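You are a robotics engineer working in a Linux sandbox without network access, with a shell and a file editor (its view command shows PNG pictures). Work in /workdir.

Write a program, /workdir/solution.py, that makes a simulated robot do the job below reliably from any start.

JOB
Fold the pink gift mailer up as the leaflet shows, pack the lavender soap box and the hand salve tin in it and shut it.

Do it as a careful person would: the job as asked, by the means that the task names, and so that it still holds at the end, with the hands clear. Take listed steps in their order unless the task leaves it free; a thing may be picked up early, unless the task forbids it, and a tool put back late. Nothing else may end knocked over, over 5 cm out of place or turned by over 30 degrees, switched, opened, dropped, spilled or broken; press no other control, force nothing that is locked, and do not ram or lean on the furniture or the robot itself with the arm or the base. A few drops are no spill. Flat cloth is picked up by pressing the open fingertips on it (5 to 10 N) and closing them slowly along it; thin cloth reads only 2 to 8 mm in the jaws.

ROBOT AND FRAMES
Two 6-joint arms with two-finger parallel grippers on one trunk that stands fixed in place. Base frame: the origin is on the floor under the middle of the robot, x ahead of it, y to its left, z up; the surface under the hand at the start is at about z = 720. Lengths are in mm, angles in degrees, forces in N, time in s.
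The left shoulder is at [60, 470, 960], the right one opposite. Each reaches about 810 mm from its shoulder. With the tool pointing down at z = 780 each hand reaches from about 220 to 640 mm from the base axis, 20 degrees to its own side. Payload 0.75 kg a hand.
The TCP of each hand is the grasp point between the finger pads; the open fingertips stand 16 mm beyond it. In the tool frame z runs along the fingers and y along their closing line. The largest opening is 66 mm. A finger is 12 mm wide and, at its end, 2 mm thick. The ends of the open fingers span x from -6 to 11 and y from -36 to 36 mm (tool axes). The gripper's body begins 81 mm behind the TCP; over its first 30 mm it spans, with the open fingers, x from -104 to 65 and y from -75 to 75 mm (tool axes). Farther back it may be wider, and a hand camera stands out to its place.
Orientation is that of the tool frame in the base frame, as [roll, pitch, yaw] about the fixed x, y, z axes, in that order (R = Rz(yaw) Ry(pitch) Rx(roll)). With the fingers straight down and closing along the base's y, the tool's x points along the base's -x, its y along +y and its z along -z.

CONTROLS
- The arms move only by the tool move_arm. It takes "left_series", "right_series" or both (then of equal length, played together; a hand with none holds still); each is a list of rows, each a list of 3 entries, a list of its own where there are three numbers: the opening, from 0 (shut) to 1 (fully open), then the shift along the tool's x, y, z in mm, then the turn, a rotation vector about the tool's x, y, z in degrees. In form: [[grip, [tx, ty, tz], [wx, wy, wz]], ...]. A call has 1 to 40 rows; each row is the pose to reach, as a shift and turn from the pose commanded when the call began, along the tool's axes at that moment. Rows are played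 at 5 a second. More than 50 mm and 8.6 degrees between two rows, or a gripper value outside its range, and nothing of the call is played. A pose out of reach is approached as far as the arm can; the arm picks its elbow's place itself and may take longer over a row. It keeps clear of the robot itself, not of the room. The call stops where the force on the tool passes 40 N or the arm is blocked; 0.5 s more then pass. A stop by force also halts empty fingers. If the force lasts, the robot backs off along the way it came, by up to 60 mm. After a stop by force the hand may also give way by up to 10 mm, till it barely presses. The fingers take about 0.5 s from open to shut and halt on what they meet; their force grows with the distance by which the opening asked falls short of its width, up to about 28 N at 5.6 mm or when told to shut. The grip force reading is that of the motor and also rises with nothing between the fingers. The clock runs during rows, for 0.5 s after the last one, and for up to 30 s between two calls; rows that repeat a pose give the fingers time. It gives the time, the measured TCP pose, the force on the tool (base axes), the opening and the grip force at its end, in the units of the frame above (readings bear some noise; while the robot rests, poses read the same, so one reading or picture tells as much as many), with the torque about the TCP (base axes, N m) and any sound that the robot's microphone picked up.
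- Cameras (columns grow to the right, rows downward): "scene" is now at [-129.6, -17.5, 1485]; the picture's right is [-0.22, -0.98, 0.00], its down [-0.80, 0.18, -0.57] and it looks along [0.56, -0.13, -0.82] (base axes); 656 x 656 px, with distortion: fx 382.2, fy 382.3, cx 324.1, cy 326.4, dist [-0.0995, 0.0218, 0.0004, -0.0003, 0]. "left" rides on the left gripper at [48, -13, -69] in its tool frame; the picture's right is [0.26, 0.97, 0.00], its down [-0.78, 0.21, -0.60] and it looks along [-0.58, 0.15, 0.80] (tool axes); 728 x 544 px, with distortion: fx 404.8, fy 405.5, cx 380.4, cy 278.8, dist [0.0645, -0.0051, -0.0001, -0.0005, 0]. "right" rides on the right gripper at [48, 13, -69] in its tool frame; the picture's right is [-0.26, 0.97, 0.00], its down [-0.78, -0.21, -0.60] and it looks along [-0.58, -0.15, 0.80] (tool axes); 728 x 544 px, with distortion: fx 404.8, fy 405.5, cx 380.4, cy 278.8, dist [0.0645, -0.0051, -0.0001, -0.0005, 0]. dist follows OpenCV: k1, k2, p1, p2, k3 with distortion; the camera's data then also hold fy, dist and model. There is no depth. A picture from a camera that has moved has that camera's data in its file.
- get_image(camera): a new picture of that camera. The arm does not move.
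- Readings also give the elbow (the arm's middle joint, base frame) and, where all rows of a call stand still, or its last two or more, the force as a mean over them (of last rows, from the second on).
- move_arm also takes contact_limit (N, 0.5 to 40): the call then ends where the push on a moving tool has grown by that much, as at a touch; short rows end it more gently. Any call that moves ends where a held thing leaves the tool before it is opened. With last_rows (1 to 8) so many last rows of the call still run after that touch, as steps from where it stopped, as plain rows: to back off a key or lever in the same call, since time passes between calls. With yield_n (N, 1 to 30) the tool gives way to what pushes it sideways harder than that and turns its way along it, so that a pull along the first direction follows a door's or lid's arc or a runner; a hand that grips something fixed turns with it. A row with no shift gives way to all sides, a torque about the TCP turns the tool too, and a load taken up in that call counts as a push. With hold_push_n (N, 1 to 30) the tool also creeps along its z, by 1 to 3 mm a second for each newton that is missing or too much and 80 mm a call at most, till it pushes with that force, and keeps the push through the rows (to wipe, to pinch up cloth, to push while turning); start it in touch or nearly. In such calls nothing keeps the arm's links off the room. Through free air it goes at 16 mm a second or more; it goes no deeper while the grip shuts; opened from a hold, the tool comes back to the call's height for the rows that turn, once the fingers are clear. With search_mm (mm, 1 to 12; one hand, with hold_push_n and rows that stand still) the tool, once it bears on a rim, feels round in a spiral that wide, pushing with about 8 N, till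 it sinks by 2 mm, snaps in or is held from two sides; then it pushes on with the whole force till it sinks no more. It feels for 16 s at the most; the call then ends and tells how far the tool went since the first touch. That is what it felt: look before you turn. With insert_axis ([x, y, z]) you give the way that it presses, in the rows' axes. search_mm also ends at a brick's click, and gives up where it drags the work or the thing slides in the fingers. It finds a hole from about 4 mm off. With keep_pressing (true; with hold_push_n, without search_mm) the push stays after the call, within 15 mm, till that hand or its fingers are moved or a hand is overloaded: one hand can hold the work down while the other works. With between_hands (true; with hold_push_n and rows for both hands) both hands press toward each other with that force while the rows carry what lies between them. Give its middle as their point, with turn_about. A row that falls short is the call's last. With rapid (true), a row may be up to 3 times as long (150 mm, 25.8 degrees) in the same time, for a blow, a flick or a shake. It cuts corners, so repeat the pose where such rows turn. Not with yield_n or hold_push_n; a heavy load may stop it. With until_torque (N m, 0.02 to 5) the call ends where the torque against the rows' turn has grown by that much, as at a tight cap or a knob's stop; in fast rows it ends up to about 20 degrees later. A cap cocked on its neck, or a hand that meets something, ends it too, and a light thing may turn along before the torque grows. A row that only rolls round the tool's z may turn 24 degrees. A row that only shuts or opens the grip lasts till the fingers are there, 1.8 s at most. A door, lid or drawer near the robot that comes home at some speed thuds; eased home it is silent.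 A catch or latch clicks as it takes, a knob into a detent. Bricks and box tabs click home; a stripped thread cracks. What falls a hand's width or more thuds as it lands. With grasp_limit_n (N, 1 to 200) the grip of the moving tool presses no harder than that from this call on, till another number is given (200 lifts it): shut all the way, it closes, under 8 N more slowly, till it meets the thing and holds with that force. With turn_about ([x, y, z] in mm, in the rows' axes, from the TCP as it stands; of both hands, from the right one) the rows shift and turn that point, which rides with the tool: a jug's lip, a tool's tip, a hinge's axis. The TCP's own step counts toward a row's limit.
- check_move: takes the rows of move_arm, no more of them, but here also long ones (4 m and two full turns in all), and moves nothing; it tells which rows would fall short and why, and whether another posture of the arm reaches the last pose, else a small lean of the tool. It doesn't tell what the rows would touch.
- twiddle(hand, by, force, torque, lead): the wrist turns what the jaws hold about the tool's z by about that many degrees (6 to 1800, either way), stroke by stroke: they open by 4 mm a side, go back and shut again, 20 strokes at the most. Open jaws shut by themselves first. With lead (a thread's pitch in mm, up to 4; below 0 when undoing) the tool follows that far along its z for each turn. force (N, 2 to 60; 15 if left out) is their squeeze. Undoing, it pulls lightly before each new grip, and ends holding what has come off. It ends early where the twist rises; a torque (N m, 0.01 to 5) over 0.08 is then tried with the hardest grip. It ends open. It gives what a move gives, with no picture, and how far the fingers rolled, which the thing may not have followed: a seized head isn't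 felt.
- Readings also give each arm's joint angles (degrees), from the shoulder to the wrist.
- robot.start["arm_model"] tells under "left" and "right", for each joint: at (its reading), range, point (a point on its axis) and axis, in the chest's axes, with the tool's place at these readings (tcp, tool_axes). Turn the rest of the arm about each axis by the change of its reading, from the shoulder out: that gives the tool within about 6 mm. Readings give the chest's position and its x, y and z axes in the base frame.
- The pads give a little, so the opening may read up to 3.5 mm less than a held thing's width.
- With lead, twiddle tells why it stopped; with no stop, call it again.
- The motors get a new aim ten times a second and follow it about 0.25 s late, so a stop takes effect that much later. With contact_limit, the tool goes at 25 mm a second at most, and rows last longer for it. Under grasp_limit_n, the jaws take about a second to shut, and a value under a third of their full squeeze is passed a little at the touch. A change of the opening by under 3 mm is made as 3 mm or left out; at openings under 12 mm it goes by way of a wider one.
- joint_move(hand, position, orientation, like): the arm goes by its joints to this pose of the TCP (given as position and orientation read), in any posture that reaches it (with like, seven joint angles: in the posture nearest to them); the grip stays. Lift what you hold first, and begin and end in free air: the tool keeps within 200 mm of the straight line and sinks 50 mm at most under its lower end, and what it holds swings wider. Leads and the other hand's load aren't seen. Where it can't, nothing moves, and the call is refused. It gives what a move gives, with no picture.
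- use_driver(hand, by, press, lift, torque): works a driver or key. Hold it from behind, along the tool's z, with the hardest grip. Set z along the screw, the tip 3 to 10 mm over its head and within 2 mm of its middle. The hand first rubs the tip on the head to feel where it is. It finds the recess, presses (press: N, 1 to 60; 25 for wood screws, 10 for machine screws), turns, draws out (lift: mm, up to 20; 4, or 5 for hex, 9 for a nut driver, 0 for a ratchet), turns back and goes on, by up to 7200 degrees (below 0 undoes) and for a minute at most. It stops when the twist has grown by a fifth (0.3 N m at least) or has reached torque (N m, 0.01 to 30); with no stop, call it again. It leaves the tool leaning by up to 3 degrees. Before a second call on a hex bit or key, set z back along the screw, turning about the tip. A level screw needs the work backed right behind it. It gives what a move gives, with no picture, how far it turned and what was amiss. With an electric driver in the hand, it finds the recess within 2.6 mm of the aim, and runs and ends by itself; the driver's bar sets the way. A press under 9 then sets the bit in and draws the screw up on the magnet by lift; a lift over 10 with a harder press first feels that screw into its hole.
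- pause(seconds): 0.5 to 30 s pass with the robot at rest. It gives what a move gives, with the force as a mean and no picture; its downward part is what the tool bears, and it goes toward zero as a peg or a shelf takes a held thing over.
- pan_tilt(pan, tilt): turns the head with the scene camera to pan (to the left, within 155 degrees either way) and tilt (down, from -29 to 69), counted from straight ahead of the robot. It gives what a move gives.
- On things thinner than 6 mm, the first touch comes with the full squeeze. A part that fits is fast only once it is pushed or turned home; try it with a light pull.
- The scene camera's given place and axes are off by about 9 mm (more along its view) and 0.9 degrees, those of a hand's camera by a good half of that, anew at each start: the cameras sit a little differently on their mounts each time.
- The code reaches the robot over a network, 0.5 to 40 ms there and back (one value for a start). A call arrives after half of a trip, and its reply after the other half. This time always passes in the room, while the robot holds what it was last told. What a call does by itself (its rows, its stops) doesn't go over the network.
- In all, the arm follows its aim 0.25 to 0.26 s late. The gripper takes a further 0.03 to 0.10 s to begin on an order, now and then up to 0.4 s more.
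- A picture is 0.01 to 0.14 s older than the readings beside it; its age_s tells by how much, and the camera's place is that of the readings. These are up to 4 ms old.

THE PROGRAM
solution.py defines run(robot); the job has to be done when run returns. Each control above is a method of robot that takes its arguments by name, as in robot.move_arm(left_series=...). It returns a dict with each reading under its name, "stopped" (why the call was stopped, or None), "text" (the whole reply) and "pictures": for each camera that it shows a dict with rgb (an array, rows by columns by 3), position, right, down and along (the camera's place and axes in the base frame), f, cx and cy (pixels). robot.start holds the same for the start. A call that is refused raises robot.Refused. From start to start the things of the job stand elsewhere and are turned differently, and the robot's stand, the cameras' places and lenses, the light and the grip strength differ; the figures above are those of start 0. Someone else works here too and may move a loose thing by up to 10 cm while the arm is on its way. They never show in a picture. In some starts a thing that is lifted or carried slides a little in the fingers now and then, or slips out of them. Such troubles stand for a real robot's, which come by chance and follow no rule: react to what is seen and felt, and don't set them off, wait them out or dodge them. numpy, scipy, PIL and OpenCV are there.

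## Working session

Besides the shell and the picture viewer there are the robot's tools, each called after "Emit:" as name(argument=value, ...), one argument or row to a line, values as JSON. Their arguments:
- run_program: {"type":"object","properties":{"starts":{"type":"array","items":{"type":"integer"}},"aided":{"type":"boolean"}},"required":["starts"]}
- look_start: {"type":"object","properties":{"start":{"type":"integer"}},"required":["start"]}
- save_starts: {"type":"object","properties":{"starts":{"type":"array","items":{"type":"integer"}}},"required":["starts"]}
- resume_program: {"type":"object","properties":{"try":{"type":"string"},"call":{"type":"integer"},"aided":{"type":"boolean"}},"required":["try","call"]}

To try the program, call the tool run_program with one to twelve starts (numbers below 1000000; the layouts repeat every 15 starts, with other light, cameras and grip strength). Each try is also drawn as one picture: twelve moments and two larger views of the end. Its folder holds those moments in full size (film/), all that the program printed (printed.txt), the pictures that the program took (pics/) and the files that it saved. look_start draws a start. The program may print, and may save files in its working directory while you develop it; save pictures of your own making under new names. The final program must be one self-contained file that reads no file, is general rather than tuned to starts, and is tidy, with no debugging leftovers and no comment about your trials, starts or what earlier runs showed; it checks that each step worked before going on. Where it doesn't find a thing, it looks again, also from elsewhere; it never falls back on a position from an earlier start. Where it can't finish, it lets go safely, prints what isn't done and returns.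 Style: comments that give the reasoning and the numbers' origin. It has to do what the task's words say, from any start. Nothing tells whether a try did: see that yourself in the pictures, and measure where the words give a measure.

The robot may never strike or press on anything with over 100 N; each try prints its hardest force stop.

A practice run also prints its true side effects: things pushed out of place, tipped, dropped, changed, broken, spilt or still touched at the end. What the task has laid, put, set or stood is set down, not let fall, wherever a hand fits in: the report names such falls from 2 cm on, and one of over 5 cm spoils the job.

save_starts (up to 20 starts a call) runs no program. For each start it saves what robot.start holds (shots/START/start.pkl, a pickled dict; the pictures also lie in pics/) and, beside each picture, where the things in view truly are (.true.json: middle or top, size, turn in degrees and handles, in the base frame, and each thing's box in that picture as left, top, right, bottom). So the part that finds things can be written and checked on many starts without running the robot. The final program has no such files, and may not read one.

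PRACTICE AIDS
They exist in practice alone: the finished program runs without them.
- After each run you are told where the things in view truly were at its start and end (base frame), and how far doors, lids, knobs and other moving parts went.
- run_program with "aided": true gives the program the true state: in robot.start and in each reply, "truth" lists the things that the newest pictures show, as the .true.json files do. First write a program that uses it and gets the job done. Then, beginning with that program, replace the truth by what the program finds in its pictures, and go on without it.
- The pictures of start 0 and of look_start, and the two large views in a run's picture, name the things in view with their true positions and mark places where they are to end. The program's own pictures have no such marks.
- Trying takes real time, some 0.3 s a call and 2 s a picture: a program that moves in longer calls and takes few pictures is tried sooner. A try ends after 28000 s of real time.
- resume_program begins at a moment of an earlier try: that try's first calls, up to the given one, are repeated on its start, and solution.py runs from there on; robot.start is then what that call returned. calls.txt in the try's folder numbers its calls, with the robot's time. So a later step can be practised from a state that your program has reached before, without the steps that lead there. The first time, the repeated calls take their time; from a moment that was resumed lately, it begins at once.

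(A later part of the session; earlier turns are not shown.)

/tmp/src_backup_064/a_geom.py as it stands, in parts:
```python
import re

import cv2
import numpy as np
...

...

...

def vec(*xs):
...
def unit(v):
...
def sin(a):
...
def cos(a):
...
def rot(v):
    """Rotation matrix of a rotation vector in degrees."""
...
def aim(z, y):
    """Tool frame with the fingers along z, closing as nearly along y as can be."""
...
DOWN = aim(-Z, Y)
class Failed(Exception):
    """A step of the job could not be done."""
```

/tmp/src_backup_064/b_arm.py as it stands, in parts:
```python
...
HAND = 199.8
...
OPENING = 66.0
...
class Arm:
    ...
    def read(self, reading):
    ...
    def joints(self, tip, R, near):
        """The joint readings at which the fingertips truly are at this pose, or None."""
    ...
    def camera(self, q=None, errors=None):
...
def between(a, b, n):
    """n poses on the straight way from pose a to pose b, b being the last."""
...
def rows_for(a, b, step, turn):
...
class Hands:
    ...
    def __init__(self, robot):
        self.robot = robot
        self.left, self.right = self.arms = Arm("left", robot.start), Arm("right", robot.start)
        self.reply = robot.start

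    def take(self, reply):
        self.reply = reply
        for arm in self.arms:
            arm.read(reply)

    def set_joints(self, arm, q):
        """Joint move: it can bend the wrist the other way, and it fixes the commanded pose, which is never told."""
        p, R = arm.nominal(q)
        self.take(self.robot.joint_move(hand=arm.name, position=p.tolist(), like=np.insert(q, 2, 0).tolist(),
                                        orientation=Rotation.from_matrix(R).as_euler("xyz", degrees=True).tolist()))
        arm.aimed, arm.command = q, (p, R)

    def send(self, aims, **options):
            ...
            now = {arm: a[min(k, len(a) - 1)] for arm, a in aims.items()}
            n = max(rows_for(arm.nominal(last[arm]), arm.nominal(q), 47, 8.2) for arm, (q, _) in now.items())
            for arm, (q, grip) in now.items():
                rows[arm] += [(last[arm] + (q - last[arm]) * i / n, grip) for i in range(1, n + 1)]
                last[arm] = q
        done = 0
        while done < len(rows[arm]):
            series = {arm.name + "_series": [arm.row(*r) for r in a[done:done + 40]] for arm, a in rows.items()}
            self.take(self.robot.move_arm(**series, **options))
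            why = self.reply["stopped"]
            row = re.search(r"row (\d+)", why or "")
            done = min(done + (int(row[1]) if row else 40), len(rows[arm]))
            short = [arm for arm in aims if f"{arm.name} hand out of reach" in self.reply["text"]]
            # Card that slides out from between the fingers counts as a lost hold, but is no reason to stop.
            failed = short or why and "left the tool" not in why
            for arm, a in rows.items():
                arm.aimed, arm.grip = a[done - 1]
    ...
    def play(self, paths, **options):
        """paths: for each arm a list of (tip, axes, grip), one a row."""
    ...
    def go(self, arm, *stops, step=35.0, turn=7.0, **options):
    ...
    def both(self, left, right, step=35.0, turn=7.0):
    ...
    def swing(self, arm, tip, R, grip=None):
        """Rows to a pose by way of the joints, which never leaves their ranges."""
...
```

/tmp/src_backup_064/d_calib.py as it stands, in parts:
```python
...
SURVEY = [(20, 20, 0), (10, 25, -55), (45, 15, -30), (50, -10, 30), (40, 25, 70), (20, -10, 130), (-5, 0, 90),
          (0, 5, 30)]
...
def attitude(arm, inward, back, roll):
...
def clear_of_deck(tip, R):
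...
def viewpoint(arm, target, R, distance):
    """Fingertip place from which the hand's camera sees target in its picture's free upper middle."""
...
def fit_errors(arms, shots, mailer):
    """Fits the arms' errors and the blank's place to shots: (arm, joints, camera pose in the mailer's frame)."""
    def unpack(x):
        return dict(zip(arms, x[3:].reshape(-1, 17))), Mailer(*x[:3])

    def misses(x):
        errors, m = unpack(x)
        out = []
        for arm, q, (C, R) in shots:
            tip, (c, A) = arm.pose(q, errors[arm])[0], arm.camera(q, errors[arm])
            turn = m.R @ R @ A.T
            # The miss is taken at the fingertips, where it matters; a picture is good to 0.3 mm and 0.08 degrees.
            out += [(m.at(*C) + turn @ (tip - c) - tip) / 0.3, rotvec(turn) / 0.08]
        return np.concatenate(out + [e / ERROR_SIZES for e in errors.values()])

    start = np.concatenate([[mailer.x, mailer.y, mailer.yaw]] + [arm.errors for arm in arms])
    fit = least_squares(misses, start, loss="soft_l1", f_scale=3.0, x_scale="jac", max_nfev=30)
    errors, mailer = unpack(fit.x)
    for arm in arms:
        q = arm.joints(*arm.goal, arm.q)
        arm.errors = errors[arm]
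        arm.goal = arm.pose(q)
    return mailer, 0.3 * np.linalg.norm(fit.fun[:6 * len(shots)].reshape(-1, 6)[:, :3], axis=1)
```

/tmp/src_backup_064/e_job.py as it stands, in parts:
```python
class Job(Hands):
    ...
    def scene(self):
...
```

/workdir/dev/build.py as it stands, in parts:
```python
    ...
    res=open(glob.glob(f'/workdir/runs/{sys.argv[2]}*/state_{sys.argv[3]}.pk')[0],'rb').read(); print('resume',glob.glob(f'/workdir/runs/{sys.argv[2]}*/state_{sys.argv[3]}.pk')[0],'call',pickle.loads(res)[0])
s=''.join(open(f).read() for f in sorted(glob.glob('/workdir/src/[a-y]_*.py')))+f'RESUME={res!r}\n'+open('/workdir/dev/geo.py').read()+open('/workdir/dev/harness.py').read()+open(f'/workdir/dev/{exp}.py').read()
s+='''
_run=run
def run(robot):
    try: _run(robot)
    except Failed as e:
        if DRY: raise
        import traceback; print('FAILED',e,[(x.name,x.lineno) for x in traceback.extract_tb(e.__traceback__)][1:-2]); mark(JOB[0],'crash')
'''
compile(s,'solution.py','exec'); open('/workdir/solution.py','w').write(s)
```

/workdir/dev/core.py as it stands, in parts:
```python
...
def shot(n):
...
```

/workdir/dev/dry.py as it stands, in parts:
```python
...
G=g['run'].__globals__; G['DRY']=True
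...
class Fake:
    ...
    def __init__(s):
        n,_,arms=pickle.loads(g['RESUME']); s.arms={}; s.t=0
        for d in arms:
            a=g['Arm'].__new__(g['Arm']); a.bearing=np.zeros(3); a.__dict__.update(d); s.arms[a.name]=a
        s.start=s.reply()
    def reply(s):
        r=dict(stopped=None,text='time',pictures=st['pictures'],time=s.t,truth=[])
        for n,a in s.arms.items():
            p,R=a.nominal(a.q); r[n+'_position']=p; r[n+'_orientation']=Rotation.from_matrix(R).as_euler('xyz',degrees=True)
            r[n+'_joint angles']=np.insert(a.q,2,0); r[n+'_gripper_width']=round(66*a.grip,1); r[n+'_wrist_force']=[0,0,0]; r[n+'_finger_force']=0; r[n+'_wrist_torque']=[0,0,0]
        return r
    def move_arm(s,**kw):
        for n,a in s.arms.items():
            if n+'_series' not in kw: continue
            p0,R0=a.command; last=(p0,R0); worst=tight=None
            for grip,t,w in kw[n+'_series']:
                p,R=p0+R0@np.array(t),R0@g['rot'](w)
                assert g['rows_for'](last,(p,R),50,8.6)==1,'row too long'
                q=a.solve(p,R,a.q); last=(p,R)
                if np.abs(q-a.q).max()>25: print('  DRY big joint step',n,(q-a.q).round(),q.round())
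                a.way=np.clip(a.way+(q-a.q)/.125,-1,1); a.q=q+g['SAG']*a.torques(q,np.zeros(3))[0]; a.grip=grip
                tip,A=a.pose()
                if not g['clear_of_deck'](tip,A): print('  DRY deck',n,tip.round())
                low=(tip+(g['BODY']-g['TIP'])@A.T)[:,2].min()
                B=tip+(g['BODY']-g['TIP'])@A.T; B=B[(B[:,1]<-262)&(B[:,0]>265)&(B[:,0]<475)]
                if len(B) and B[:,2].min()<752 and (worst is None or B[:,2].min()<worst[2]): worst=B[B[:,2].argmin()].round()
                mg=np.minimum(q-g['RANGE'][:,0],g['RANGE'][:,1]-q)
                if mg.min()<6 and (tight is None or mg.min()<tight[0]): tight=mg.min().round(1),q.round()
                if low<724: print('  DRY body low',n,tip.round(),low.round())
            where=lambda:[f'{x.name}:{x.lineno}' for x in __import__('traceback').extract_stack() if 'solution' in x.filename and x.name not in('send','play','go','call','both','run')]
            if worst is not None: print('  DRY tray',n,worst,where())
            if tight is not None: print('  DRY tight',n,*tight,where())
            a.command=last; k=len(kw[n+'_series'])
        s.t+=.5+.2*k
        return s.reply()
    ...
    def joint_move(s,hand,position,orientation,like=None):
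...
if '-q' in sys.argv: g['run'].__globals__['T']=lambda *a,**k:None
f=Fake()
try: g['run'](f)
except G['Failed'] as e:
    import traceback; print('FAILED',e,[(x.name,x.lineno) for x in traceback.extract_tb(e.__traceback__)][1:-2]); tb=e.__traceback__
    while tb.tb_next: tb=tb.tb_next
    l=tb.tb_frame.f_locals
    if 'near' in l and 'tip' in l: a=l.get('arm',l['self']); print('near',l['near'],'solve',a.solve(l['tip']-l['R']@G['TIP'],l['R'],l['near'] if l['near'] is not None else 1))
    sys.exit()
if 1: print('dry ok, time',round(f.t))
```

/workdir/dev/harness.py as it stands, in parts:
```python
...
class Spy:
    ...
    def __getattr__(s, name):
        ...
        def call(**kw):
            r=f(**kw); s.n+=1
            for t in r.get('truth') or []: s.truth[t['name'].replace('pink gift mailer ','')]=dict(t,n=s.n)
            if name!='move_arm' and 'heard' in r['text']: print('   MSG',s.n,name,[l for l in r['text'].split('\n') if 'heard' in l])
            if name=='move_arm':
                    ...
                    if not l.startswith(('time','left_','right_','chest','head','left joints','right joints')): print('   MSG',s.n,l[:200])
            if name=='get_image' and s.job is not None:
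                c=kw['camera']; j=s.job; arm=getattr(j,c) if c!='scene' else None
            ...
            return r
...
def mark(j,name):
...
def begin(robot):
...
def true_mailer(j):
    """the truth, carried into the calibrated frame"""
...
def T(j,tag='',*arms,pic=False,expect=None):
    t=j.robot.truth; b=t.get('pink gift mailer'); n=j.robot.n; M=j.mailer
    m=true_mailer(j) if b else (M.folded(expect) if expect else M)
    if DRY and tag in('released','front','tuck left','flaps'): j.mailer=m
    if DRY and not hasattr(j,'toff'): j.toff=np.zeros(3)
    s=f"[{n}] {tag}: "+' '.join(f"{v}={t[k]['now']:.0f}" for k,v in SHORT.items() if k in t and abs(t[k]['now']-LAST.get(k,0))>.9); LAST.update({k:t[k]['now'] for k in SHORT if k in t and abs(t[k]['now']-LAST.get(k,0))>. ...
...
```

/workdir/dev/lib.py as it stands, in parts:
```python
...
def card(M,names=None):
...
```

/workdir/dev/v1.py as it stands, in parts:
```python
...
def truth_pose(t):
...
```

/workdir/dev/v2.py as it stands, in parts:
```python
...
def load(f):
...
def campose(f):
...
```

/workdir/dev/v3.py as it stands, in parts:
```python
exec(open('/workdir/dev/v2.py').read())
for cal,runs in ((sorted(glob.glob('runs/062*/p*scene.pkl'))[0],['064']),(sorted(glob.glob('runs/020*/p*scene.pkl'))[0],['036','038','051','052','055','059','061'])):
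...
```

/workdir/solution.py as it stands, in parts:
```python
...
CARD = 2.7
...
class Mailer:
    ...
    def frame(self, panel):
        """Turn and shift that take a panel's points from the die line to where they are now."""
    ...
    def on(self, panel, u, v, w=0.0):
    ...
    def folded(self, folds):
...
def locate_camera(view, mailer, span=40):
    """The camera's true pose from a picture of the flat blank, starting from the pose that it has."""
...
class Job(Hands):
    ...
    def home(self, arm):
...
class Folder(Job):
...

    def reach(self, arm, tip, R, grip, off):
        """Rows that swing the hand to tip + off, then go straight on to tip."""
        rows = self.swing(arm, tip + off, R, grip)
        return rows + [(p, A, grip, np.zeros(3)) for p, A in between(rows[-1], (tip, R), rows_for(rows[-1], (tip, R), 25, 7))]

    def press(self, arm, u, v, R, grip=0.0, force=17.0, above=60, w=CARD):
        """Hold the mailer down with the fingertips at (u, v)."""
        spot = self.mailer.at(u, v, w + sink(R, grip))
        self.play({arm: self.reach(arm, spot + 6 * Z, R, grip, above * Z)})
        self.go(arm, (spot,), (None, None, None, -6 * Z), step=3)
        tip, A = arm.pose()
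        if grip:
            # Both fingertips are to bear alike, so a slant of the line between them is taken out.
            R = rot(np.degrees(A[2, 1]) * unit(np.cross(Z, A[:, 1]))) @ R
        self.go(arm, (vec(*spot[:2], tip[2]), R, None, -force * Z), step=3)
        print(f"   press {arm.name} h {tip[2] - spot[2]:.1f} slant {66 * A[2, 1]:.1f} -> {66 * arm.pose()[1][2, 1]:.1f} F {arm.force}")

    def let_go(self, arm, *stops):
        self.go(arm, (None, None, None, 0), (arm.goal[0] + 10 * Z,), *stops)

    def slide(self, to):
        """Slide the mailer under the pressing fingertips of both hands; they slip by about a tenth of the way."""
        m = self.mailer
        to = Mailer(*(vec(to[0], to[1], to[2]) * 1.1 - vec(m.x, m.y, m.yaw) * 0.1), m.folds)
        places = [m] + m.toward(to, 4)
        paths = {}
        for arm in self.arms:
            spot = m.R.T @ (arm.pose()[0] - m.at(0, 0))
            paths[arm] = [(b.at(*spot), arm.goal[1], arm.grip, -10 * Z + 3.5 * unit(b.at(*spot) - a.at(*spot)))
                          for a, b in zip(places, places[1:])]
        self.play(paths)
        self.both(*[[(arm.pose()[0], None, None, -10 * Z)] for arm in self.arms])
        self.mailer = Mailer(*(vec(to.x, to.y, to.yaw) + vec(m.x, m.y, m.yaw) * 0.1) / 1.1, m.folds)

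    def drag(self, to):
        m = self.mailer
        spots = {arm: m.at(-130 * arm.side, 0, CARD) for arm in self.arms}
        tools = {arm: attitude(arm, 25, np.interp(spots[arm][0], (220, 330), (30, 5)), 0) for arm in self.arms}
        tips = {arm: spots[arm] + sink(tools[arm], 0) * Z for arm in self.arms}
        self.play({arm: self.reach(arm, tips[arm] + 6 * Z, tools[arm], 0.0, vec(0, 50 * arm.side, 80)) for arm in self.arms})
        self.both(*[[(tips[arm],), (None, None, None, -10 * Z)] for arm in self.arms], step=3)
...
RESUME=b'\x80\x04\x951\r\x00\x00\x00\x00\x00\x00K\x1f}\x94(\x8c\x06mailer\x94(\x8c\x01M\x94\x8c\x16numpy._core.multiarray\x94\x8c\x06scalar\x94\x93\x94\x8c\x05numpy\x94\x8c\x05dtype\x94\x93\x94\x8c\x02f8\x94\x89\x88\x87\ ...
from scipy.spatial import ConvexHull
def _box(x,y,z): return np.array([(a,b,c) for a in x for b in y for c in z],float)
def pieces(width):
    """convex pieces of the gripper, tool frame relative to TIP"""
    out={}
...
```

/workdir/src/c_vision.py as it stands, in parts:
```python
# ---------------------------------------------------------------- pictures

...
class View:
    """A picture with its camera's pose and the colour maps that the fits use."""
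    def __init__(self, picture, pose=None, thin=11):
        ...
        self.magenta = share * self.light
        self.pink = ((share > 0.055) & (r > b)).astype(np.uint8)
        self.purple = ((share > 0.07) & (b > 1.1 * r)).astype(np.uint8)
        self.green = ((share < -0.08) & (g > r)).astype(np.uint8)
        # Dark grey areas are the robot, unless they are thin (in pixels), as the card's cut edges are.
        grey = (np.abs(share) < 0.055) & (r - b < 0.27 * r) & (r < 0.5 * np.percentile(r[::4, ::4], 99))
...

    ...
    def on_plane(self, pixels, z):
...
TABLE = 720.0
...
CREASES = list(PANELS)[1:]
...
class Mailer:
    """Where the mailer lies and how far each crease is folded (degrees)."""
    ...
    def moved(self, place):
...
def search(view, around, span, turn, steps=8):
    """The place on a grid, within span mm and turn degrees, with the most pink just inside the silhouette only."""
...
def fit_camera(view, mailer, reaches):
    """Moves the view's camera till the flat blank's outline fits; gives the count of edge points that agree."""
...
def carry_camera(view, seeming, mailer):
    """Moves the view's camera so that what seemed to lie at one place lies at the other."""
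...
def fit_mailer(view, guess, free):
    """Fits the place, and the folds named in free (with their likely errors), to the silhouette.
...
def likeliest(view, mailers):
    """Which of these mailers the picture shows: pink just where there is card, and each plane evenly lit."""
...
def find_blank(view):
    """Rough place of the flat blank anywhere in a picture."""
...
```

View /workdir/pics/m.png

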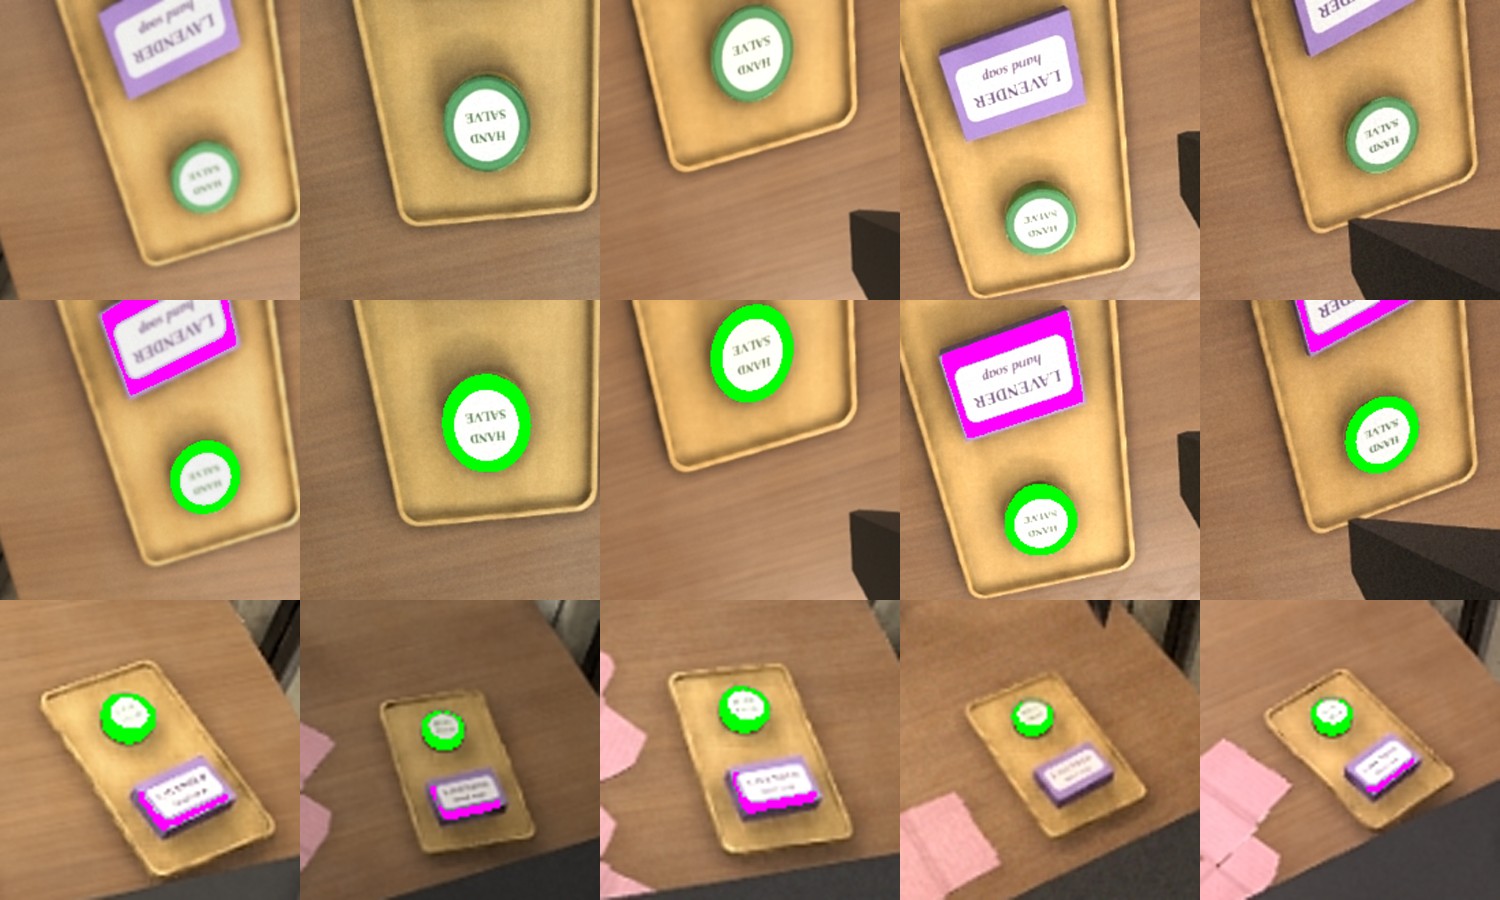

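```bash
cd /workdir && python3 - <<'E'
p='src/c_vision.py'; s=open(p).read()
s=s.replace('''        self.pink = ((share > 0.055) & (r > b)).astype(np.uint8)
        self.purple = ((share > 0.07) & (b > 1.1 * r)).astype(np.uint8)
        self.green = ((share < -0.08) & (g > r)).astype(np.uint8)
''','''        # The card has 0.7 to 0.8 times as much blue as red, the soap box more blue than red.
        self.pink = ((share > 0.055) & (b < 0.92 * r)).astype(np.uint8)
        self.purple = ((share > 0.04) & (b > 0.92 * r) & (self.light > 150)).astype(np.uint8)
        self.green = ((share < -0.06) & (g > r)).astype(np.uint8)
''')
s+='''

# ---------------------------------------------------------------- the gifts

Gift = namedtuple("Gift", "name colour length width height slot")
# Slot is the place along u in the mailer: 7 mm stay between the two, and 20 to the wings.
SOAP = Gift("lavender soap box", "purple", 75, 50, 19, -28)
TIN = Gift("hand salve tin", "green", 49, 49, 17, 31)
# The tray's floor, the mailer's and the table all lie within 3 mm of this height.
FOOT = TABLE + 3


def find_gift(view, gift):
    """The middle of a gift's foot and the direction of its long side (degrees), or None."""
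    mask = cv2.morphologyEx(getattr(view, gift.colour), cv2.MORPH_OPEN, np.ones((2, 2)), anchor=(0, 0))
    mask &= getattr(view, gift.colour)
    pixels = np.argwhere(mask)[:, ::-1]
    if len(pixels) < 15:
        return None
    spots = view.on_plane(pixels, FOOT + gift.height)[:, :2]
    reachable = (np.abs(spots - (400, 0)) < (260, 560)).all(1)
    if reachable.sum() < 15:
        return None
    # The gift is where most of its colour lies within a circle of its own length.
    seeds = spots[reachable][::1 + reachable.sum() // 100]
    near = np.linalg.norm(spots - seeds[:, None], axis=2) < gift.length * 1.15
    hull = cv2.convexHull(np.int32(pixels[near[near.sum(1).argmax()]]))
    inside = cv2.fillConvexPoly(np.zeros_like(mask), hull, 1)
    # The white label lies in the middle of the top, so it tells the place from any side.
    _, parts, sizes, _ = cv2.connectedComponentsWithStats(cv2.erode(inside & (1 - mask), np.ones((3, 3))))
    largest = sizes[1:, cv2.CC_STAT_AREA].argmax() + 1 if len(sizes) > 1 else None
    labelled = largest is not None and sizes[largest, cv2.CC_STAT_AREA] > 0.12 * inside.sum()

    def rectangle(pixels, height):
        middle, (a, b), angle = cv2.minAreaRect(np.float32(view.on_plane(pixels, FOOT + height)[:, :2]))
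        return vec(*middle, FOOT), angle if a > b else angle + 90, vec(max(a, b), min(a, b))

    middle, angle, size = rectangle(hull[:, 0], gift.height / 2)
    # Its sides, seen aslant, make it look up to 25 mm larger.
    if not (np.abs(size - (gift.length + 8, gift.width + 8)) < 20).all():
        return None
    return rectangle(np.argwhere(parts == largest)[:, ::-1], gift.height)[:2] if labelled else (middle, angle)
'''
open(p,'w').write(s)
p='src/a_geom.py'; s=open(p).read()
s=s.replace("import re\n","import re\nfrom collections import namedtuple\n")
open(p,'w').write(s)
E
cat > dev/v4.py <<'E'
exec(open('/workdir/dev/v2.py').read())
def rep(v,t):
    o=''
    for g in SOAP,TIN:
        r=find_gift(v,g); T=t.get(g.name)
        o+=f' | {g.name[:4]} '+('NONE' if r is None else f"{(r[0]-T['centre'])[:2].round(1)} {(r[1]-T['yaw']+90)%180-90 if g is SOAP else 0:.0f}" if T else f'?? {r}')+('' if T else ' (not in view)')
    return o
for n in range(15):
    st,t=shot(n); v=View(st['pictures']['scene'],thin=3); m,_=fit_mailer(v,find_blank(v),{}); T=Mailer(*truth_pose(t)); carry_camera(v,m,T); fit_camera(v,T,(3,2,2))
    print(n,rep(v,t),'  HAND',rep(View(st['pictures']['right']),t))
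for cal,fs in (('062',['064*/p222','064*/p231','064*/p255']),('020',['055*/p212','055*/p221','059*/p245'])):
    pose=campose(sorted(glob.glob(f'runs/{cal}*/p*scene.pkl'))[0])
    for f in fs: d,t=load(glob.glob(f'runs/{f}_scene.pkl')[0]); print(f,rep(View(d['pic'],pose,3),t))
E
python3 dev/v4.py
```

```text
0  | lave [ 3.7 -1.8] 1 | hand [2.7 0.9] 0   HAND  | lave [-0.1 29.2] -6 | hand [ 3.6 20.4] 0
1  | lave [3.2 0.9] 1 | hand [3.2 1.7] 0   HAND  | lave [-19.7  25.3] -4 | hand [-21.3  20. ] 0
2  | lave [2.8 1.9] -3 | hand [ 4.5 -0.1] 0   HAND  | lave NONE | hand [-5.3 14.2] 0
3  | lave [1.4 0.6] -0 | hand [2.9 0.4] 0   HAND  | lave [ 13.5 -19. ] 3 | hand [  9.5 -13.7] 0
4  | lave [ 2.7 -0.6] -3 | hand [3.4 0.2] 0   HAND  | lave [ 0.5 -7.9] -18 | hand [-8.7 -8.6] 0
5  | lave [2.9 0.7] -0 | hand [4.1 0.3] 0   HAND  | lave NONE | hand [ 0.  -6.4] 0
6  | lave [ 4.7 -0.4] 0 | hand [3.5 0.6] 0   HAND  | lave [ -6.6 -20.7] 0 | hand [ -4.8 -20.3] 0
7  | lave [2.7 0.7] 3 | hand [3.7 1.4] 0   HAND  | lave NONE | hand [-1.6  8.6] 0
8  | lave [1.8 0.1] 0 | hand [2.9 0.3] 0   HAND  | lave [-6.1 28.5] -3 | hand [-5.6 24.5] 0
9  | lave [ 2.4 -2. ] -0 | hand [2.5 0.5] 0   HAND  | lave [  0.7 -19.1] -2 | hand [  1.5 -23.4] 0
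10  | lave [ 1.3 -0.1] -4 | hand [3.2 0.3] 0   HAND  | lave NONE | hand [-10.6  20.5] 0
11  | lave [ 2.1 -1.3] 0 | hand [ 2.4 -0.1] 0   HAND  | lave [ -8.7 -11.8] -0 | hand [ -9.1 -11.9] 0
12  | lave [ 2.8 -1.3] -1 | hand NONE   HAND  | lave [ -3.3 -14. ] -1 | hand [ -2.8 -16.5] 0
13  | lave [4.2 0. ] -2 | hand NONE   HAND  | lave NONE | hand [27.9  6.5] 0
14  | lave [ 0.1 -0.6] -5 | hand NONE   HAND  | lave [ 15.5 -18.2] 3 | hand [ 17.3 -13.6] 0
cal 344
064*/p222  | lave [5.4 1.8] -3 | hand [ 4.3 -0.2] 0
064*/p231  | lave [4.7 1.6] -0 | hand NONE
064*/p255  | lave [4.8 1. ] 0 | hand NONE
cal 308
055*/p212  | lave NONE | hand [ 4.2 -0.2] 0
055*/p221  | lave NONE | hand NONE
059*/p245  | lave NONE | hand NONE
```

```bash
cd /workdir && python3 - <<'E'
p='src/c_vision.py'; s=open(p).read()
s=s.replace('''    mask = cv2.morphologyEx(getattr(view, gift.colour), cv2.MORPH_OPEN, np.ones((2, 2)), anchor=(0, 0))
    mask &= getattr(view, gift.colour)
''','''    _, parts, sizes, _ = cv2.connectedComponentsWithStats(getattr(view, gift.colour))
    mask = np.uint8((parts > 0) & (sizes[parts, cv2.CC_STAT_AREA] > 8))
''').replace("self.green = ((share < -0.06) & (g > r))","self.green = ((share < -0.04) & (g > 0.95 * r))")
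open(p,'w').write(s)
E
python3 dev/v4.py | cut -c1-60 | tail -16
```

```text
7  | lave [ 3.1 -1.1] 2 | hand [ 1.4 -0.4] 0   HAND  | lave 
8  | lave [ 0.  -0.4] 0 | hand [ 0.9 -0.5] 0   HAND  | lave 
9  | lave [ 0.3 -0.6] -0 | hand [ 0.3 -0.6] 0   HAND  | lave
10  | lave [-0.2 -0. ] -4 | hand [-0.1 -0.4] 0   HAND  | lav
11  | lave [-0.   0.7] 0 | hand [-0.1  0.2] 0   HAND  | lave
12  | lave [ 0.5 -1.7] -1 | hand [ 2.1 -1. ] 0   HAND  | lav
13  | lave [1.5 0.9] -2 | hand [1.  1.4] 0   HAND  | lave NO
14  | lave [-0.6 -0.2] -1 | hand [-1.1 -1.2] 0   HAND  | lav
cal 344
064*/p222  | lave [2.2 0.8] -3 | hand [2.  1.6] 0
064*/p231  | lave [4.6 0.4] -0 | hand [ 0.3 -0.3] 0
064*/p255  | lave [ 4.8 -0.2] 0 | hand [-0.4 -0.6] 0
cal 308
055*/p212  | lave NONE | hand [1.7 0.1] 0
055*/p221  | lave NONE | hand [-1.7 -0.1] 0
059*/p245  | lave NONE | hand [-1.2  0.4] 0
```

```bash
cd /workdir && python3 - <<'E'
p='src/b_arm.py'; s=open(p).read()
s=s.replace('''    def take(self, reply):
        self.reply = reply
        for arm in self.arms:
            arm.read(reply)
''','''    def call(self, control, **arguments):
        try:
            self.reply = getattr(self.robot, control)(**arguments)
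        except self.robot.Refused as why:
            raise Failed(f"{control} was refused: {why}") from None
        for arm in self.arms:
            arm.read(self.reply)
''')
s=s.replace('''        self.take(self.robot.joint_move(hand=arm.name, position=p.tolist(), like=np.insert(q, 2, 0).tolist(),
                                        orientation=Rotation.from_matrix(R).as_euler("xyz", degrees=True).tolist()))
''','''        self.call("joint_move", hand=arm.name, position=p.tolist(), like=np.insert(q, 2, 0).tolist(),
                  orientation=Rotation.from_matrix(R).as_euler("xyz", degrees=True).tolist())
''')
s=s.replace("self.take(self.robot.move_arm(**series, **options))",'self.call("move_arm", **series, **options)')
s=s.replace('''    """A step of the job could not be done."""
''','''    """A step of the job could not be done."""
''')
s+='''    def reach(self, arm, tip, R, grip, off):
        """Rows that swing the hand to tip + off, then go straight on to tip."""
        rows = self.swing(arm, tip + off, R, grip)
        straight = between(rows[-1], (tip, R), rows_for(rows[-1], (tip, R), 25, 7))
        return rows + [(p, A, grip, np.zeros(3)) for p, A in straight]

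    def bend_wrist(self, arm, tip, R, sign):
        """Goes to a pose in free air with the wrist bent the way that sign tells."""
        q = arm.joints(tip, R, sign)
        if q is None:
            raise Failed(f"the {arm.name} hand cannot reach {np.round(tip)}")
        self.set_joints(arm, q)
        arm.goal = tip, R

    def let_go(self, arm, *stops):
        """Ends a press, lifts off and goes on through stops."""
        self.go(arm, (None, None, None, 0), (arm.goal[0] + 10 * Z,), *stops)

    def go_home(self, *arms):
        """Takes hands out to the sides, clear of the mailer and of the scene camera's view of it."""
        homes = {arm: vec(330, 300 * arm.side, 930) for arm in arms}
        for arm in arms:
            if arm.q[4] < 0:
                self.bend_wrist(arm, homes[arm], DOWN, 1)
        self.play({arm: self.swing(arm, homes[arm], DOWN, 1.0) for arm in arms})

    def withdraw(self):
        """Lets go of whatever the hands touch, wherever a step broke off, and takes them home."""
        for arm in self.arms:
            arm.bearing = np.zeros(3)
            tip, R = arm.goal = arm.pose()
            stops = [(tip, R, max(arm.width + 8, 16) / OPENING, 0), (tip - 40 * R[:, 2] + 15 * Z,),
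                     (tip - 40 * R[:, 2] + 70 * Z,), (tip - 40 * R[:, 2] + vec(0, 110 * arm.side, 80),)]
            for stop in stops if abs(tip[1]) < 280 or tip[2] < 850 else ():
                # A stop that is out of reach is left out; the others still lead away from the work.
                with suppress(Failed):
                    self.go(arm, stop, grasp_limit_n=200)
        self.go_home(*self.arms)

'''
open(p,'w').write(s)
p='src/a_geom.py'; s=open(p).read()
s=s.replace("from collections import namedtuple\n","from collections import namedtuple\nfrom contextlib import suppress\n")
s=s.replace('''    """A step of the job could not be done."""
''','''    """A step of the job could not be done."""


def check(holds, otherwise):
    if not holds:
        raise Failed(otherwise)
''')
open(p,'w').write(s)
E
cat > src/e_job.py <<'E'
# Head directions (pan, tilt): the first has the work place and the tray in the picture's middle.
HEAD = [(-10, 57), (25, 50), (-45, 50), (0, 69)]


class Watcher(Hands):
    """Keeps track of the mailer with the cameras."""

    mailer = None
    scene_pose = None

    def look(self, arm):
        self.call("get_image", camera=arm.name)
        return View(self.reply["pictures"][arm.name], arm.camera())

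    def scene(self):
        self.call("get_image", camera="scene")
        return View(self.reply["pictures"]["scene"], self.scene_pose, thin=3)

    def look_at(self, arm, target, attitudes):
        """A picture of target by a hand's camera, in the first of these attitudes that is in reach, or None."""
        for R in attitudes:
            for distance in (230, 260, 290):
                tip = viewpoint(arm, target, R, distance)
                if tip[2] > 790 and clear_of_deck(tip, R) and arm.joints(tip, R, 1) is not None:
                    self.play({arm: self.swing(arm, tip, R, 1.0)})
                    return self.look(arm)
        return None

    def seek_blank(self):
        """The flat blank as the scene camera sees it before it is calibrated, and that view."""
        self.scene_pose = None
        for pan, tilt in HEAD:
            self.call("pan_tilt", pan=pan, tilt=tilt)
            view = self.scene()
            blank = find_blank(view)
            if blank is not None:
                blank, agreement = fit_mailer(view, blank, {})
                # The camera's own error, not yet known, makes up to half of the outline miss by a pixel.
                if agreement > 0.3:
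                    return blank, view
        raise Failed("the flat mailer is not to be seen")

    def calibrate(self):
        """Finds the errors of both arms and of the scene camera, with the flat blank as the target."""
        self.go_home(*self.arms)
        self.mailer = before = self.seek_blank()[0]
        shots = []
        for arm in self.arms:
            for angles in SURVEY:
                view = self.look_at(arm, before.at(0, 20), [attitude(arm, *angles)])
                if view is not None and locate_camera(view, before) > 100:
                    shots.append((arm, arm.q, (before.R.T @ (view.pose[0] - before.at(0, 0)), before.R.T @ view.pose[1])))
            self.go_home(arm)
            check(sum(shot[0] is arm for shot in shots) >= 4, f"the {arm.name} camera saw too little of the mailer")
        after, view = self.seek_blank()
        check(np.abs(after.place - before.place).max() < 2, "the mailer was moved during calibration")
        self.mailer, misses = fit_errors(self.arms, shots, before)
        D("calibrated", len(shots), misses.round(1), self.left.errors.round(1), self.right.errors.round(1))
        carry_camera(view, after, self.mailer)
        check(fit_camera(view, self.mailer, (4, 3, 2, 2)), "the scene camera could not be calibrated")
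        self.scene_pose = view.pose

    def expect(self, folds):
        self.mailer = self.mailer.folded(folds)

    def update(self, *doubted):
        """Finds the mailer anew, and how far the doubted panels are folded; gives its folds."""
        view = self.scene()
        # The hands shift it by a centimetre or so; someone else may have moved it by ten.
        for span, turn in (15, 5), (120, 40):
            m = search(view, self.mailer, span, turn)
            for name in doubted:
                m = likeliest(view, [m.folded({name: angle}) for angle in range(-10, 111, 10)])
            # The back wall carries the tall lid, so its angle shows well in every picture.
            measured = dict.fromkeys(("back", *doubted), 6.0)
            fitted, agreement = fit_mailer(view, search(view, m, 12, 4, 4), dict.fromkeys(CREASES, 2.0) | measured)
            D(f"   see {fitted.place} {agreement:.2f}", {name: round(fitted.folds[name]) for name in measured}, V(self, fitted))
            if agreement > 0.6:
                self.mailer = Mailer(*fitted.place, m.folds | {name: fitted.folds[name] for name in measured})
                return self.mailer.folds
        raise Failed("the mailer is not to be seen as it should be")


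E
cat > src/f_fold.py <<'E'
# ---------------------------------------------------------------- folding the walls

# Places (x, y, yaw) of the mailer at which the wrists reach what they have to: to start the back ear,
# to roll the back wall over, and for all the rest. At yaw -90 the lid points away from the robot.
NEAR = (297.0, 18.0, -90.0)
MIDDLE = (352.0, 10.0, -95.0)
WORK = (402.0, 15.0, -90.0)


def spring(angle, length):
    """Torque (N mm) of a crease of this length while it is folded to this angle; it yields from 12 degrees on."""
    return 0.0138 * length * min(angle, 12 + 0.44 * (angle - 12))


def sink(R, grip):
    """How far the lowest corner of the fingers' ends lies below their middle."""
    return 6 * abs(R[2, 0]) + (grip * OPENING / 2 + 2) * abs(R[2, 1])


class Folder(Watcher):
    """Folds the walls. A crease springs back to about 0.56 of what it was folded past 12 degrees, so each is overfolded."""

    def other(self, arm):
        return self.left if arm is self.right else self.right

    def tool(self, toward_wrist, closing, camera):
        """Tool frame from directions in the mailer's frame; the camera comes on the side given."""
        m = self.mailer
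        R = aim(-m.way(*toward_wrist), m.way(*closing))
        return R if R[:, 0] @ m.way(*camera) > 0 else R @ rot(180 * Z)

    def lies_at(self, place, shift, turn):
        off = self.mailer.place - place
        return np.hypot(*off[:2]) < shift and abs(off[2]) < turn

    def press(self, arm, u, v, R, grip=0.0, force=17.0, above=60, w=CARD):
        """Holds the mailer down with the fingertips at (u, v); left to itself it slides at under 1 N."""
        spot = self.mailer.at(u, v, w + sink(R, grip))
        self.play({arm: self.reach(arm, spot + 6 * Z, R, grip, above * Z)})
        self.go(arm, (spot,), (None, None, None, -6 * Z), step=3)
        tip, A = arm.pose()
        if grip:
            # Both fingertips are to bear alike, so a slant of the line between them is taken out.
            R = rot(np.degrees(A[2, 1]) * unit(np.cross(Z, A[:, 1]))) @ R
        self.go(arm, (vec(*spot[:2], tip[2]), R, None, -force * Z), step=3)
        D(f"   press {arm.name} h {tip[2] - spot[2]:.1f} slant {66 * A[2, 1]:.1f} F {arm.force}")

    def hold_flap(self, arm):
        """Holds the mailer by the flat side wall on this hand's side; open fingers keep it from turning."""
        s = -arm.side
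        self.press(arm, 153 * s, 0, self.tool((0.68 * s, 0, 0.73), (0, 1, 0), (s, 0, -1)), 1.0, 18)

    def leave_flap(self, arm):
        self.let_go(arm, (arm.goal[0] + self.mailer.way(-arm.side, 0, 1) * 90,))

    def drag(self, place):
        """Slides the mailer under the fingertips of both hands, which press on its flat side walls."""
        m = self.mailer
        spots = {arm: vec(-135 * arm.side, -8, CARD) for arm in self.arms}
        # Near the robot the hands lean forward, so that their bodies stay clear of the deck.
        tools = {arm: attitude(arm, 25, np.interp(m.at(*spots[arm])[0], (220, 330), (30, 5)), 0) for arm in self.arms}
        for arm in self.arms:
            spots[arm][2] += sink(tools[arm], 0)
        self.play({arm: self.reach(arm, m.at(*spots[arm]) + 6 * Z, tools[arm], 0.0, vec(0, 50 * arm.side, 60))
                   for arm in self.arms})
        self.both(*[[(m.at(*spots[arm]),), (None, None, None, -10 * Z)] for arm in self.arms], step=3)
        # The fingertips slip by about a tenth of the way, and the table holds back with 3.5 N at each.
        way = 1.1 * (place - m.place)
        count = int(max(np.hypot(*way[:2]), 2.4 * abs(way[2])) / 2.5) + 1
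        places = [m.moved(m.place + way * k / count) for k in range(count + 1)]
        self.play({arm: [(b.at(*spot), tools[arm], 0.0, -10 * Z + 3.5 * unit(b.at(*spot) - a.at(*spot)))
                         for a, b in zip(places, places[1:])] for arm, spot in spots.items()})
        self.both(*[[(arm.pose()[0], None, None, -10 * Z), (None, None, None, 0), (arm.pose()[0] + 10 * Z,),
                     (arm.pose()[0] + vec(0, 100 * arm.side, 70),)] for arm in self.arms])
        self.mailer = m.moved(place)

    def bring(self, place):
        for _ in range(4):
            if self.lies_at(place, 8, 3.5):
                return
            self.drag(place)
            self.update()
        check(self.lies_at(place, 8, 3.5), "the mailer could not be slid to its place")

    def nail(self, out, lean, camera, opening=OPENING, aside=(0, 0)):
        """Tool frame that leans out over an edge, and the way from the outer fingertip to the tips' middle."""
        o = vec(*out, 0)
        R = self.tool(o * sin(lean) + Z * cos(lean) + vec(*aside, 0), o * cos(lean) - Z * sin(lean), camera)
        return R, -np.sign(R[:, 1] @ self.mailer.way(*o)) * R[:, 1] * opening / 2

    def nip(self, arm, edge, out, camera, tilt, aside=(0, 0)):
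        """Starts a flat panel's crease, since no finger gets under card that lies on the table.

        One fingertip stands just behind the crease, the other squeezes the cut edge, and the hand tips back
        on the first. The edge then stays some 8 mm off the table."""
        m = self.mailer
        o = m.way(*out, 0)
        heel = m.at(*edge, CARD + 6 * np.hypot(*aside)) - OPENING * o

        def at(lean, off=0.0, up=0.0):
            R, nail = self.nail(out, lean, camera, aside=aside)
            return heel - nail + off * o + up * Z, R

        self.play({arm: self.reach(arm, *at(4.5, 5, 8), 1.0, 50 * Z)})
        # At 4.5 degrees the outer fingertip hangs 5.2 mm below the inner one, which so clears the card.
        self.go(arm, at(4.5, 5, 2.2), (*at(4.5, -1, 2.2), None, -1.5 * o), (), step=3)
        arm.bearing = arm.goal[1].T @ (heel - at(4.5)[0])
        self.go(arm, at(2.2, -1), (None, None, None, -15 * Z - 0.5 * o), step=3)
        # 6.5 N carry the edge up by friction, and are far from buckling the card.
        self.go(arm, (None, None, 0.0), (), (), at(1.6, -1), (), (), grasp_limit_n=6.5)
        T(self, "nipped", arm)
        self.go(arm, *[at(a, -1) for a in (1, 0.3, -0.5, -2, -4, *np.arange(-8, -tilt, -6), -tilt)])
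        T(self, "tilted", arm)
        held = arm.width
        self.call("pause", seconds=3)
        self.go(arm, (None, None, 1.0), (None, None, None, 0), at(-tilt, 5, 8), at(0, 7, 25), grasp_limit_n=200)
        arm.bearing = np.zeros(3)
        # With the panel between them the fingers stay over 55 mm apart.
        check(held > 48, "the fingers slid over the card's edge")

    def ear_grasp(self, wall, under=0.0, back=0.0, ear=None):
        """Pose that holds the right back ear while the back wall is folded so far.

        The ear is bent in at first, to keep the hand off the table, and out at last, for the same reason."""
        ear = np.interp(wall, (12, 100, 155), (50, 0, -55)) if ear is None else ear
        R, t = self.mailer.folded({"back": wall, "right back ear": ear}).frame("right back ear")
        d = vec(cos(30), sin(30), 0)
        return t + R @ (vec(112, 90, CARD / 2 + under) + back * d), aim(-R @ d, R @ Z)

    def take_flat_ear(self):
        """Gets hold of the right back ear; the long lid makes the flat back wall too heavy to start by its edge."""
        arm, other = self.right, self.left
        self.bring(NEAR)
        self.hold_flap(other)
        self.update()
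        self.nip(arm, (144.9, 86), (1, 0), (0, -1, 0), 30, (0, -0.12))
        self.go(arm, (arm.goal[0] + vec(0, -60, 60),))
        self.leave_flap(other)
        self.update()
        self.bring(MIDDLE)
        mark(self, "moved")
        self.press(other, -20, 40, self.tool((-0.6, -0.1, 0.8), (0, 1, 0), (-1, 0, -1)))
        self.update()
        m, R = self.mailer, self.ear_grasp(12)[1]
        # With the fingers half open, the lower one runs along the table and under the ear's edge.
        low = m.at(112, 90, 3.5) + np.sign(R[2, 1]) * R[:, 1] * OPENING / 4
        d = m.way(cos(15), sin(15), 0)
        start = low + 45 * d
        self.bend_wrist(arm, start + vec(-30, -90, 140), R, -1)
        self.play({arm: self.reach(arm, start + 5 * Z, R, 0.5, 50 * Z)})
        self.go(arm, (start,), (start - 15 * d, None, None, -2 * d), (start - 22 * d + 4 * Z,), step=4)
        T(self, "under", arm, expect={"right back ear": 20})
        self.go(arm, (low + 5 * Z, None, None, 0), step=6)
        self.go(arm, (self.ear_grasp(4, 8)[0], None, 0.3), (*self.ear_grasp(12), 0.0), (), step=4)
        T(self, "pinched", arm, other, expect={"right back ear": 50, "back": 12})
        self.let_go(other, (other.goal[0] + m.way(-0.5, 0, 1) * 40,))
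        self.hold_flap(other)
        return 12

    def take_raised_ear(self):
        """Gets hold of the right back ear where the back wall is already part of the way up."""
        arm = self.right
        self.bring(MIDDLE)
        self.hold_flap(self.left)
        folds = self.update("back", "right back ear")
        wall, ear = folds["back"], folds["right back ear"]
        tip, R = self.ear_grasp(wall, 0, 60, ear)
        self.bend_wrist(arm, tip + vec(-30, -60, 100), R, -1)
        self.go(arm, (tip, R, 0.6), self.ear_grasp(wall, ear=ear), (None, None, 0.0), ())
        return wall

    def raise_back(self):
        arm = self.right
        wall = self.update("back")["back"]
        if wall > 74:
            return
        wall = self.take_flat_ear() if wall < 15 else self.take_raised_ear()
        check(arm.width > 1, "the fingers missed the back ear")
        self.go(arm, *[self.ear_grasp(a) for a in (*np.arange(wall + 8, 151, 10), 155)], step=8)
        T(self, "rolled", arm, expect={"back": 155, "right back ear": -55})
        # The lid meets the table at about 146 degrees. Held there, the crease creeps to rest at 85.
        self.go(arm, (None, None, None, -18 * Z), ())
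        self.call("pause", seconds=12)
        T(self, "pressed", arm, expect={"back": 155, "right back ear": -55})
        self.go(arm, (None, None, None, 0), *[self.ear_grasp(a) for a in range(140, 99, -10)],
                self.ear_grasp(86, ear=5), step=10)
        self.go(arm, (None, None, 0.5), self.ear_grasp(86, 0, 60, 5), (self.ear_grasp(86, 0, 60, 5)[0] + vec(0, -60, 100),))
        self.go_home(arm)
        self.leave_flap(self.left)
        self.expect({"back": 85, "right back ear": -5, "left back ear": -10})
        check(self.update("back")["back"] > 74, "the back wall does not stand")

    def front_push(self, angle, edge_push=0.0):
        """The stop at which the outer finger's flat inside bears on the front wall, folded to this angle."""
        m = self.mailer
        o = m.way(0, -1, 0)
        lean, opening = np.interp(angle, (90, 150), (12, 25)), np.interp(angle, (60, 100), (OPENING, 32))
        R, nail = self.nail((0, -1), lean, (-1, 0, 0), opening)
        ray, normal = o * cos(angle) + Z * sin(angle), Z * cos(angle) - o * sin(angle)
        # The fingertip reaches this far past the wall's edge, so that the edge cannot slip off it.
        depth = np.interp(angle, (9, 45, 75), (7.5, 8, 15))
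        along = o * sin(lean) + Z * cos(lean) if angle < 90 - lean else ray
        # The spot lies left of the thumb notch; it moves right as the wall rises, to stay in the wrist's range.
        edge = m.at(np.interp(angle, (15, 70), (-42, -32)), -59.1, CARD / 2) + 62.8 * ray - CARD / 2 * normal
        force = spring(angle, 180) / (62.8 - depth) * normal - edge_push * ray
        return edge - depth * along + nail, R, opening / OPENING, force

    def raise_front(self):
        arm = self.right
        wall = self.update("front")["front"]
        if wall > 70:
            return
        self.bring(WORK)
        self.hold_flap(self.left)
        self.update()
        m, o = self.mailer, self.mailer.way(0, -1, 0)
        if wall < 25:
            self.nip(arm, (55, -121.9), (0, -1), (-1, 0, 0), 32)
            R, nail = self.nail((0, -1), 12, (-1, 0, 0))
            foot = m.at(-42, -121.9, 1.5) + nail
            self.go(arm, (foot + 5 * o + 20 * Z, R), (foot + 5 * o + 10 * Z,))
            self.go(arm, (foot + 4 * o,), (foot - 2 * o, None, None, -3 * o), (), step=5)
            # Low down the finger lifts the edge by friction, so it pushes 2.5 N toward the crease.
            self.go(arm, *[self.front_push(a, np.interp(a, (20, 45), (2.5, 0))) for a in (12, 15, 20, 25, 32, 40, 48)], step=10)
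            T(self, "48", arm, self.left, expect={"front": 48})
            wall = 48
        else:
            tip, R, grip, _ = self.front_push(wall)
            self.play({arm: self.reach(arm, tip + 12 * o, R, grip, 60 * Z)})
        self.go(arm, *[self.front_push(a) for a in (*np.arange(wall + 8, 140, 8), 143)], step=10)
        self.go(arm, (self.front_push(152)[0], None, None, -15 * Z), ())
        self.call("pause", seconds=10)
        T(self, "pressed", arm, expect={"front": 152})
        self.go(arm, *[(*self.front_push(a)[:3], 0) for a in (145, 130, 110, 90, 72)], (m.at(-30, -68, 100),), step=15)
        self.go(arm, (m.at(120, -60, 130),), (m.at(220, -30, 130),))
        self.leave_flap(self.left)
        self.expect({"front": 85, "right front ear": -10, "left front ear": -10})
        check(self.update("front")["front"] > 70, "the front wall does not stand")

    def fold_ear(self, arm, wall):
        """Sweeps an ear in with the shut fingertips, low down, where the push does not tip its wall."""
        m, s, e = self.mailer, -arm.side, 1 if wall == "back" else -1
        ear = f"{arm.name} {wall} ear"

        def at(angle, r, force=1.0):
            # As it follows the ear round, the hand turns away from the wall and the lid above it.
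            k = np.interp(angle, (45, 135), (0, 1))
            b = k * (28 if e > 0 else -17)
            R = self.tool((s * cos(b), -sin(b), 1.25 - 0.25 * k), (s * sin(b), cos(b), -0.45 * k * (e > 0)), (-s, 0, 1))
            A, t = m.folded({ear: angle}).frame(ear)
            n = A[:, 2]
            tip = t + A @ vec(s * (89.75 + r), e * 77, 0) - n * (6 * abs(n @ R[:, 0]) + 2 * abs(n @ R[:, 1]))
            return vec(*tip[:2], TABLE + 14), R, 0.0, force * spring(angle, 58) / r * n

        out = m.way(s, 0, 0)
        start, R = at(0, 47)[:2]
        start = start + m.way(0, e, 0) * 32
        self.play({arm: self.reach(arm, start + 25 * out + 15 * Z, R, 0.0, 25 * Z)})
        # Folded to 155 degrees, the ear comes to rest at 80.
        self.go(arm, (start,), *[at(a, np.interp(a, (0, 45, 90, 155), (47, 43, 35, 42))) for a in (*range(0, 151, 15), 155)],
                step=12)
        T(self, ear, arm, expect={ear: 155})
        back = [at(a, r, 0) for a, r in ((135, 43), (115, 45), (95, 47), (75, 48))]
        self.go(arm, *back, (back[-1][0] + 20 * out,), (back[-1][0] + 55 * out + 20 * Z,), step=15)
        self.expect({ear: 82})

    def fold_ears(self, arm):
        walls = {f"{arm.name} {wall} ear": wall for wall in ("back", "front")}
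        folds = self.update(*walls)
        self.bring(WORK)
        self.hold_flap(self.other(arm))
        for ear, wall in walls.items():
            if folds[ear] < 55:
                self.update()
                self.fold_ear(arm, wall)
        self.leave_flap(self.other(arm))
        self.go(arm, (arm.goal[0] + self.mailer.way(-arm.side, 0, 1) * 60,))
        folds = self.update(*walls)
        check(all(folds[ear] > 45 for ear in walls), f"the {arm.name} ears are not folded in")
        # A folded ear is seen edge on, so the picture tells its angle only roughly.
        self.expect(dict.fromkeys(walls, 82))

    def hold_wall(self, arm):
        """Takes hold of the finished side wall and draws the mailer back to the work place by it."""
        s = -arm.side
        R = self.tool((0, -sin(18), cos(18)), (1, 0, 0), (0, -1, 0))
        self.play({arm: self.reach(arm, self.mailer.at(89.8 * s, -12, 38), R, 24 / OPENING, 55 * Z)})
        self.go(arm, (None, None, 0.0), (), ())
        # Outer wall, ear and inner wall together read 8 mm.
        check(5 < arm.width < 12, f"the fingers missed the {arm.name} wall")
        self.update()
        m, to = self.mailer, self.mailer.moved(WORK)
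        turn = to.R @ m.R.T
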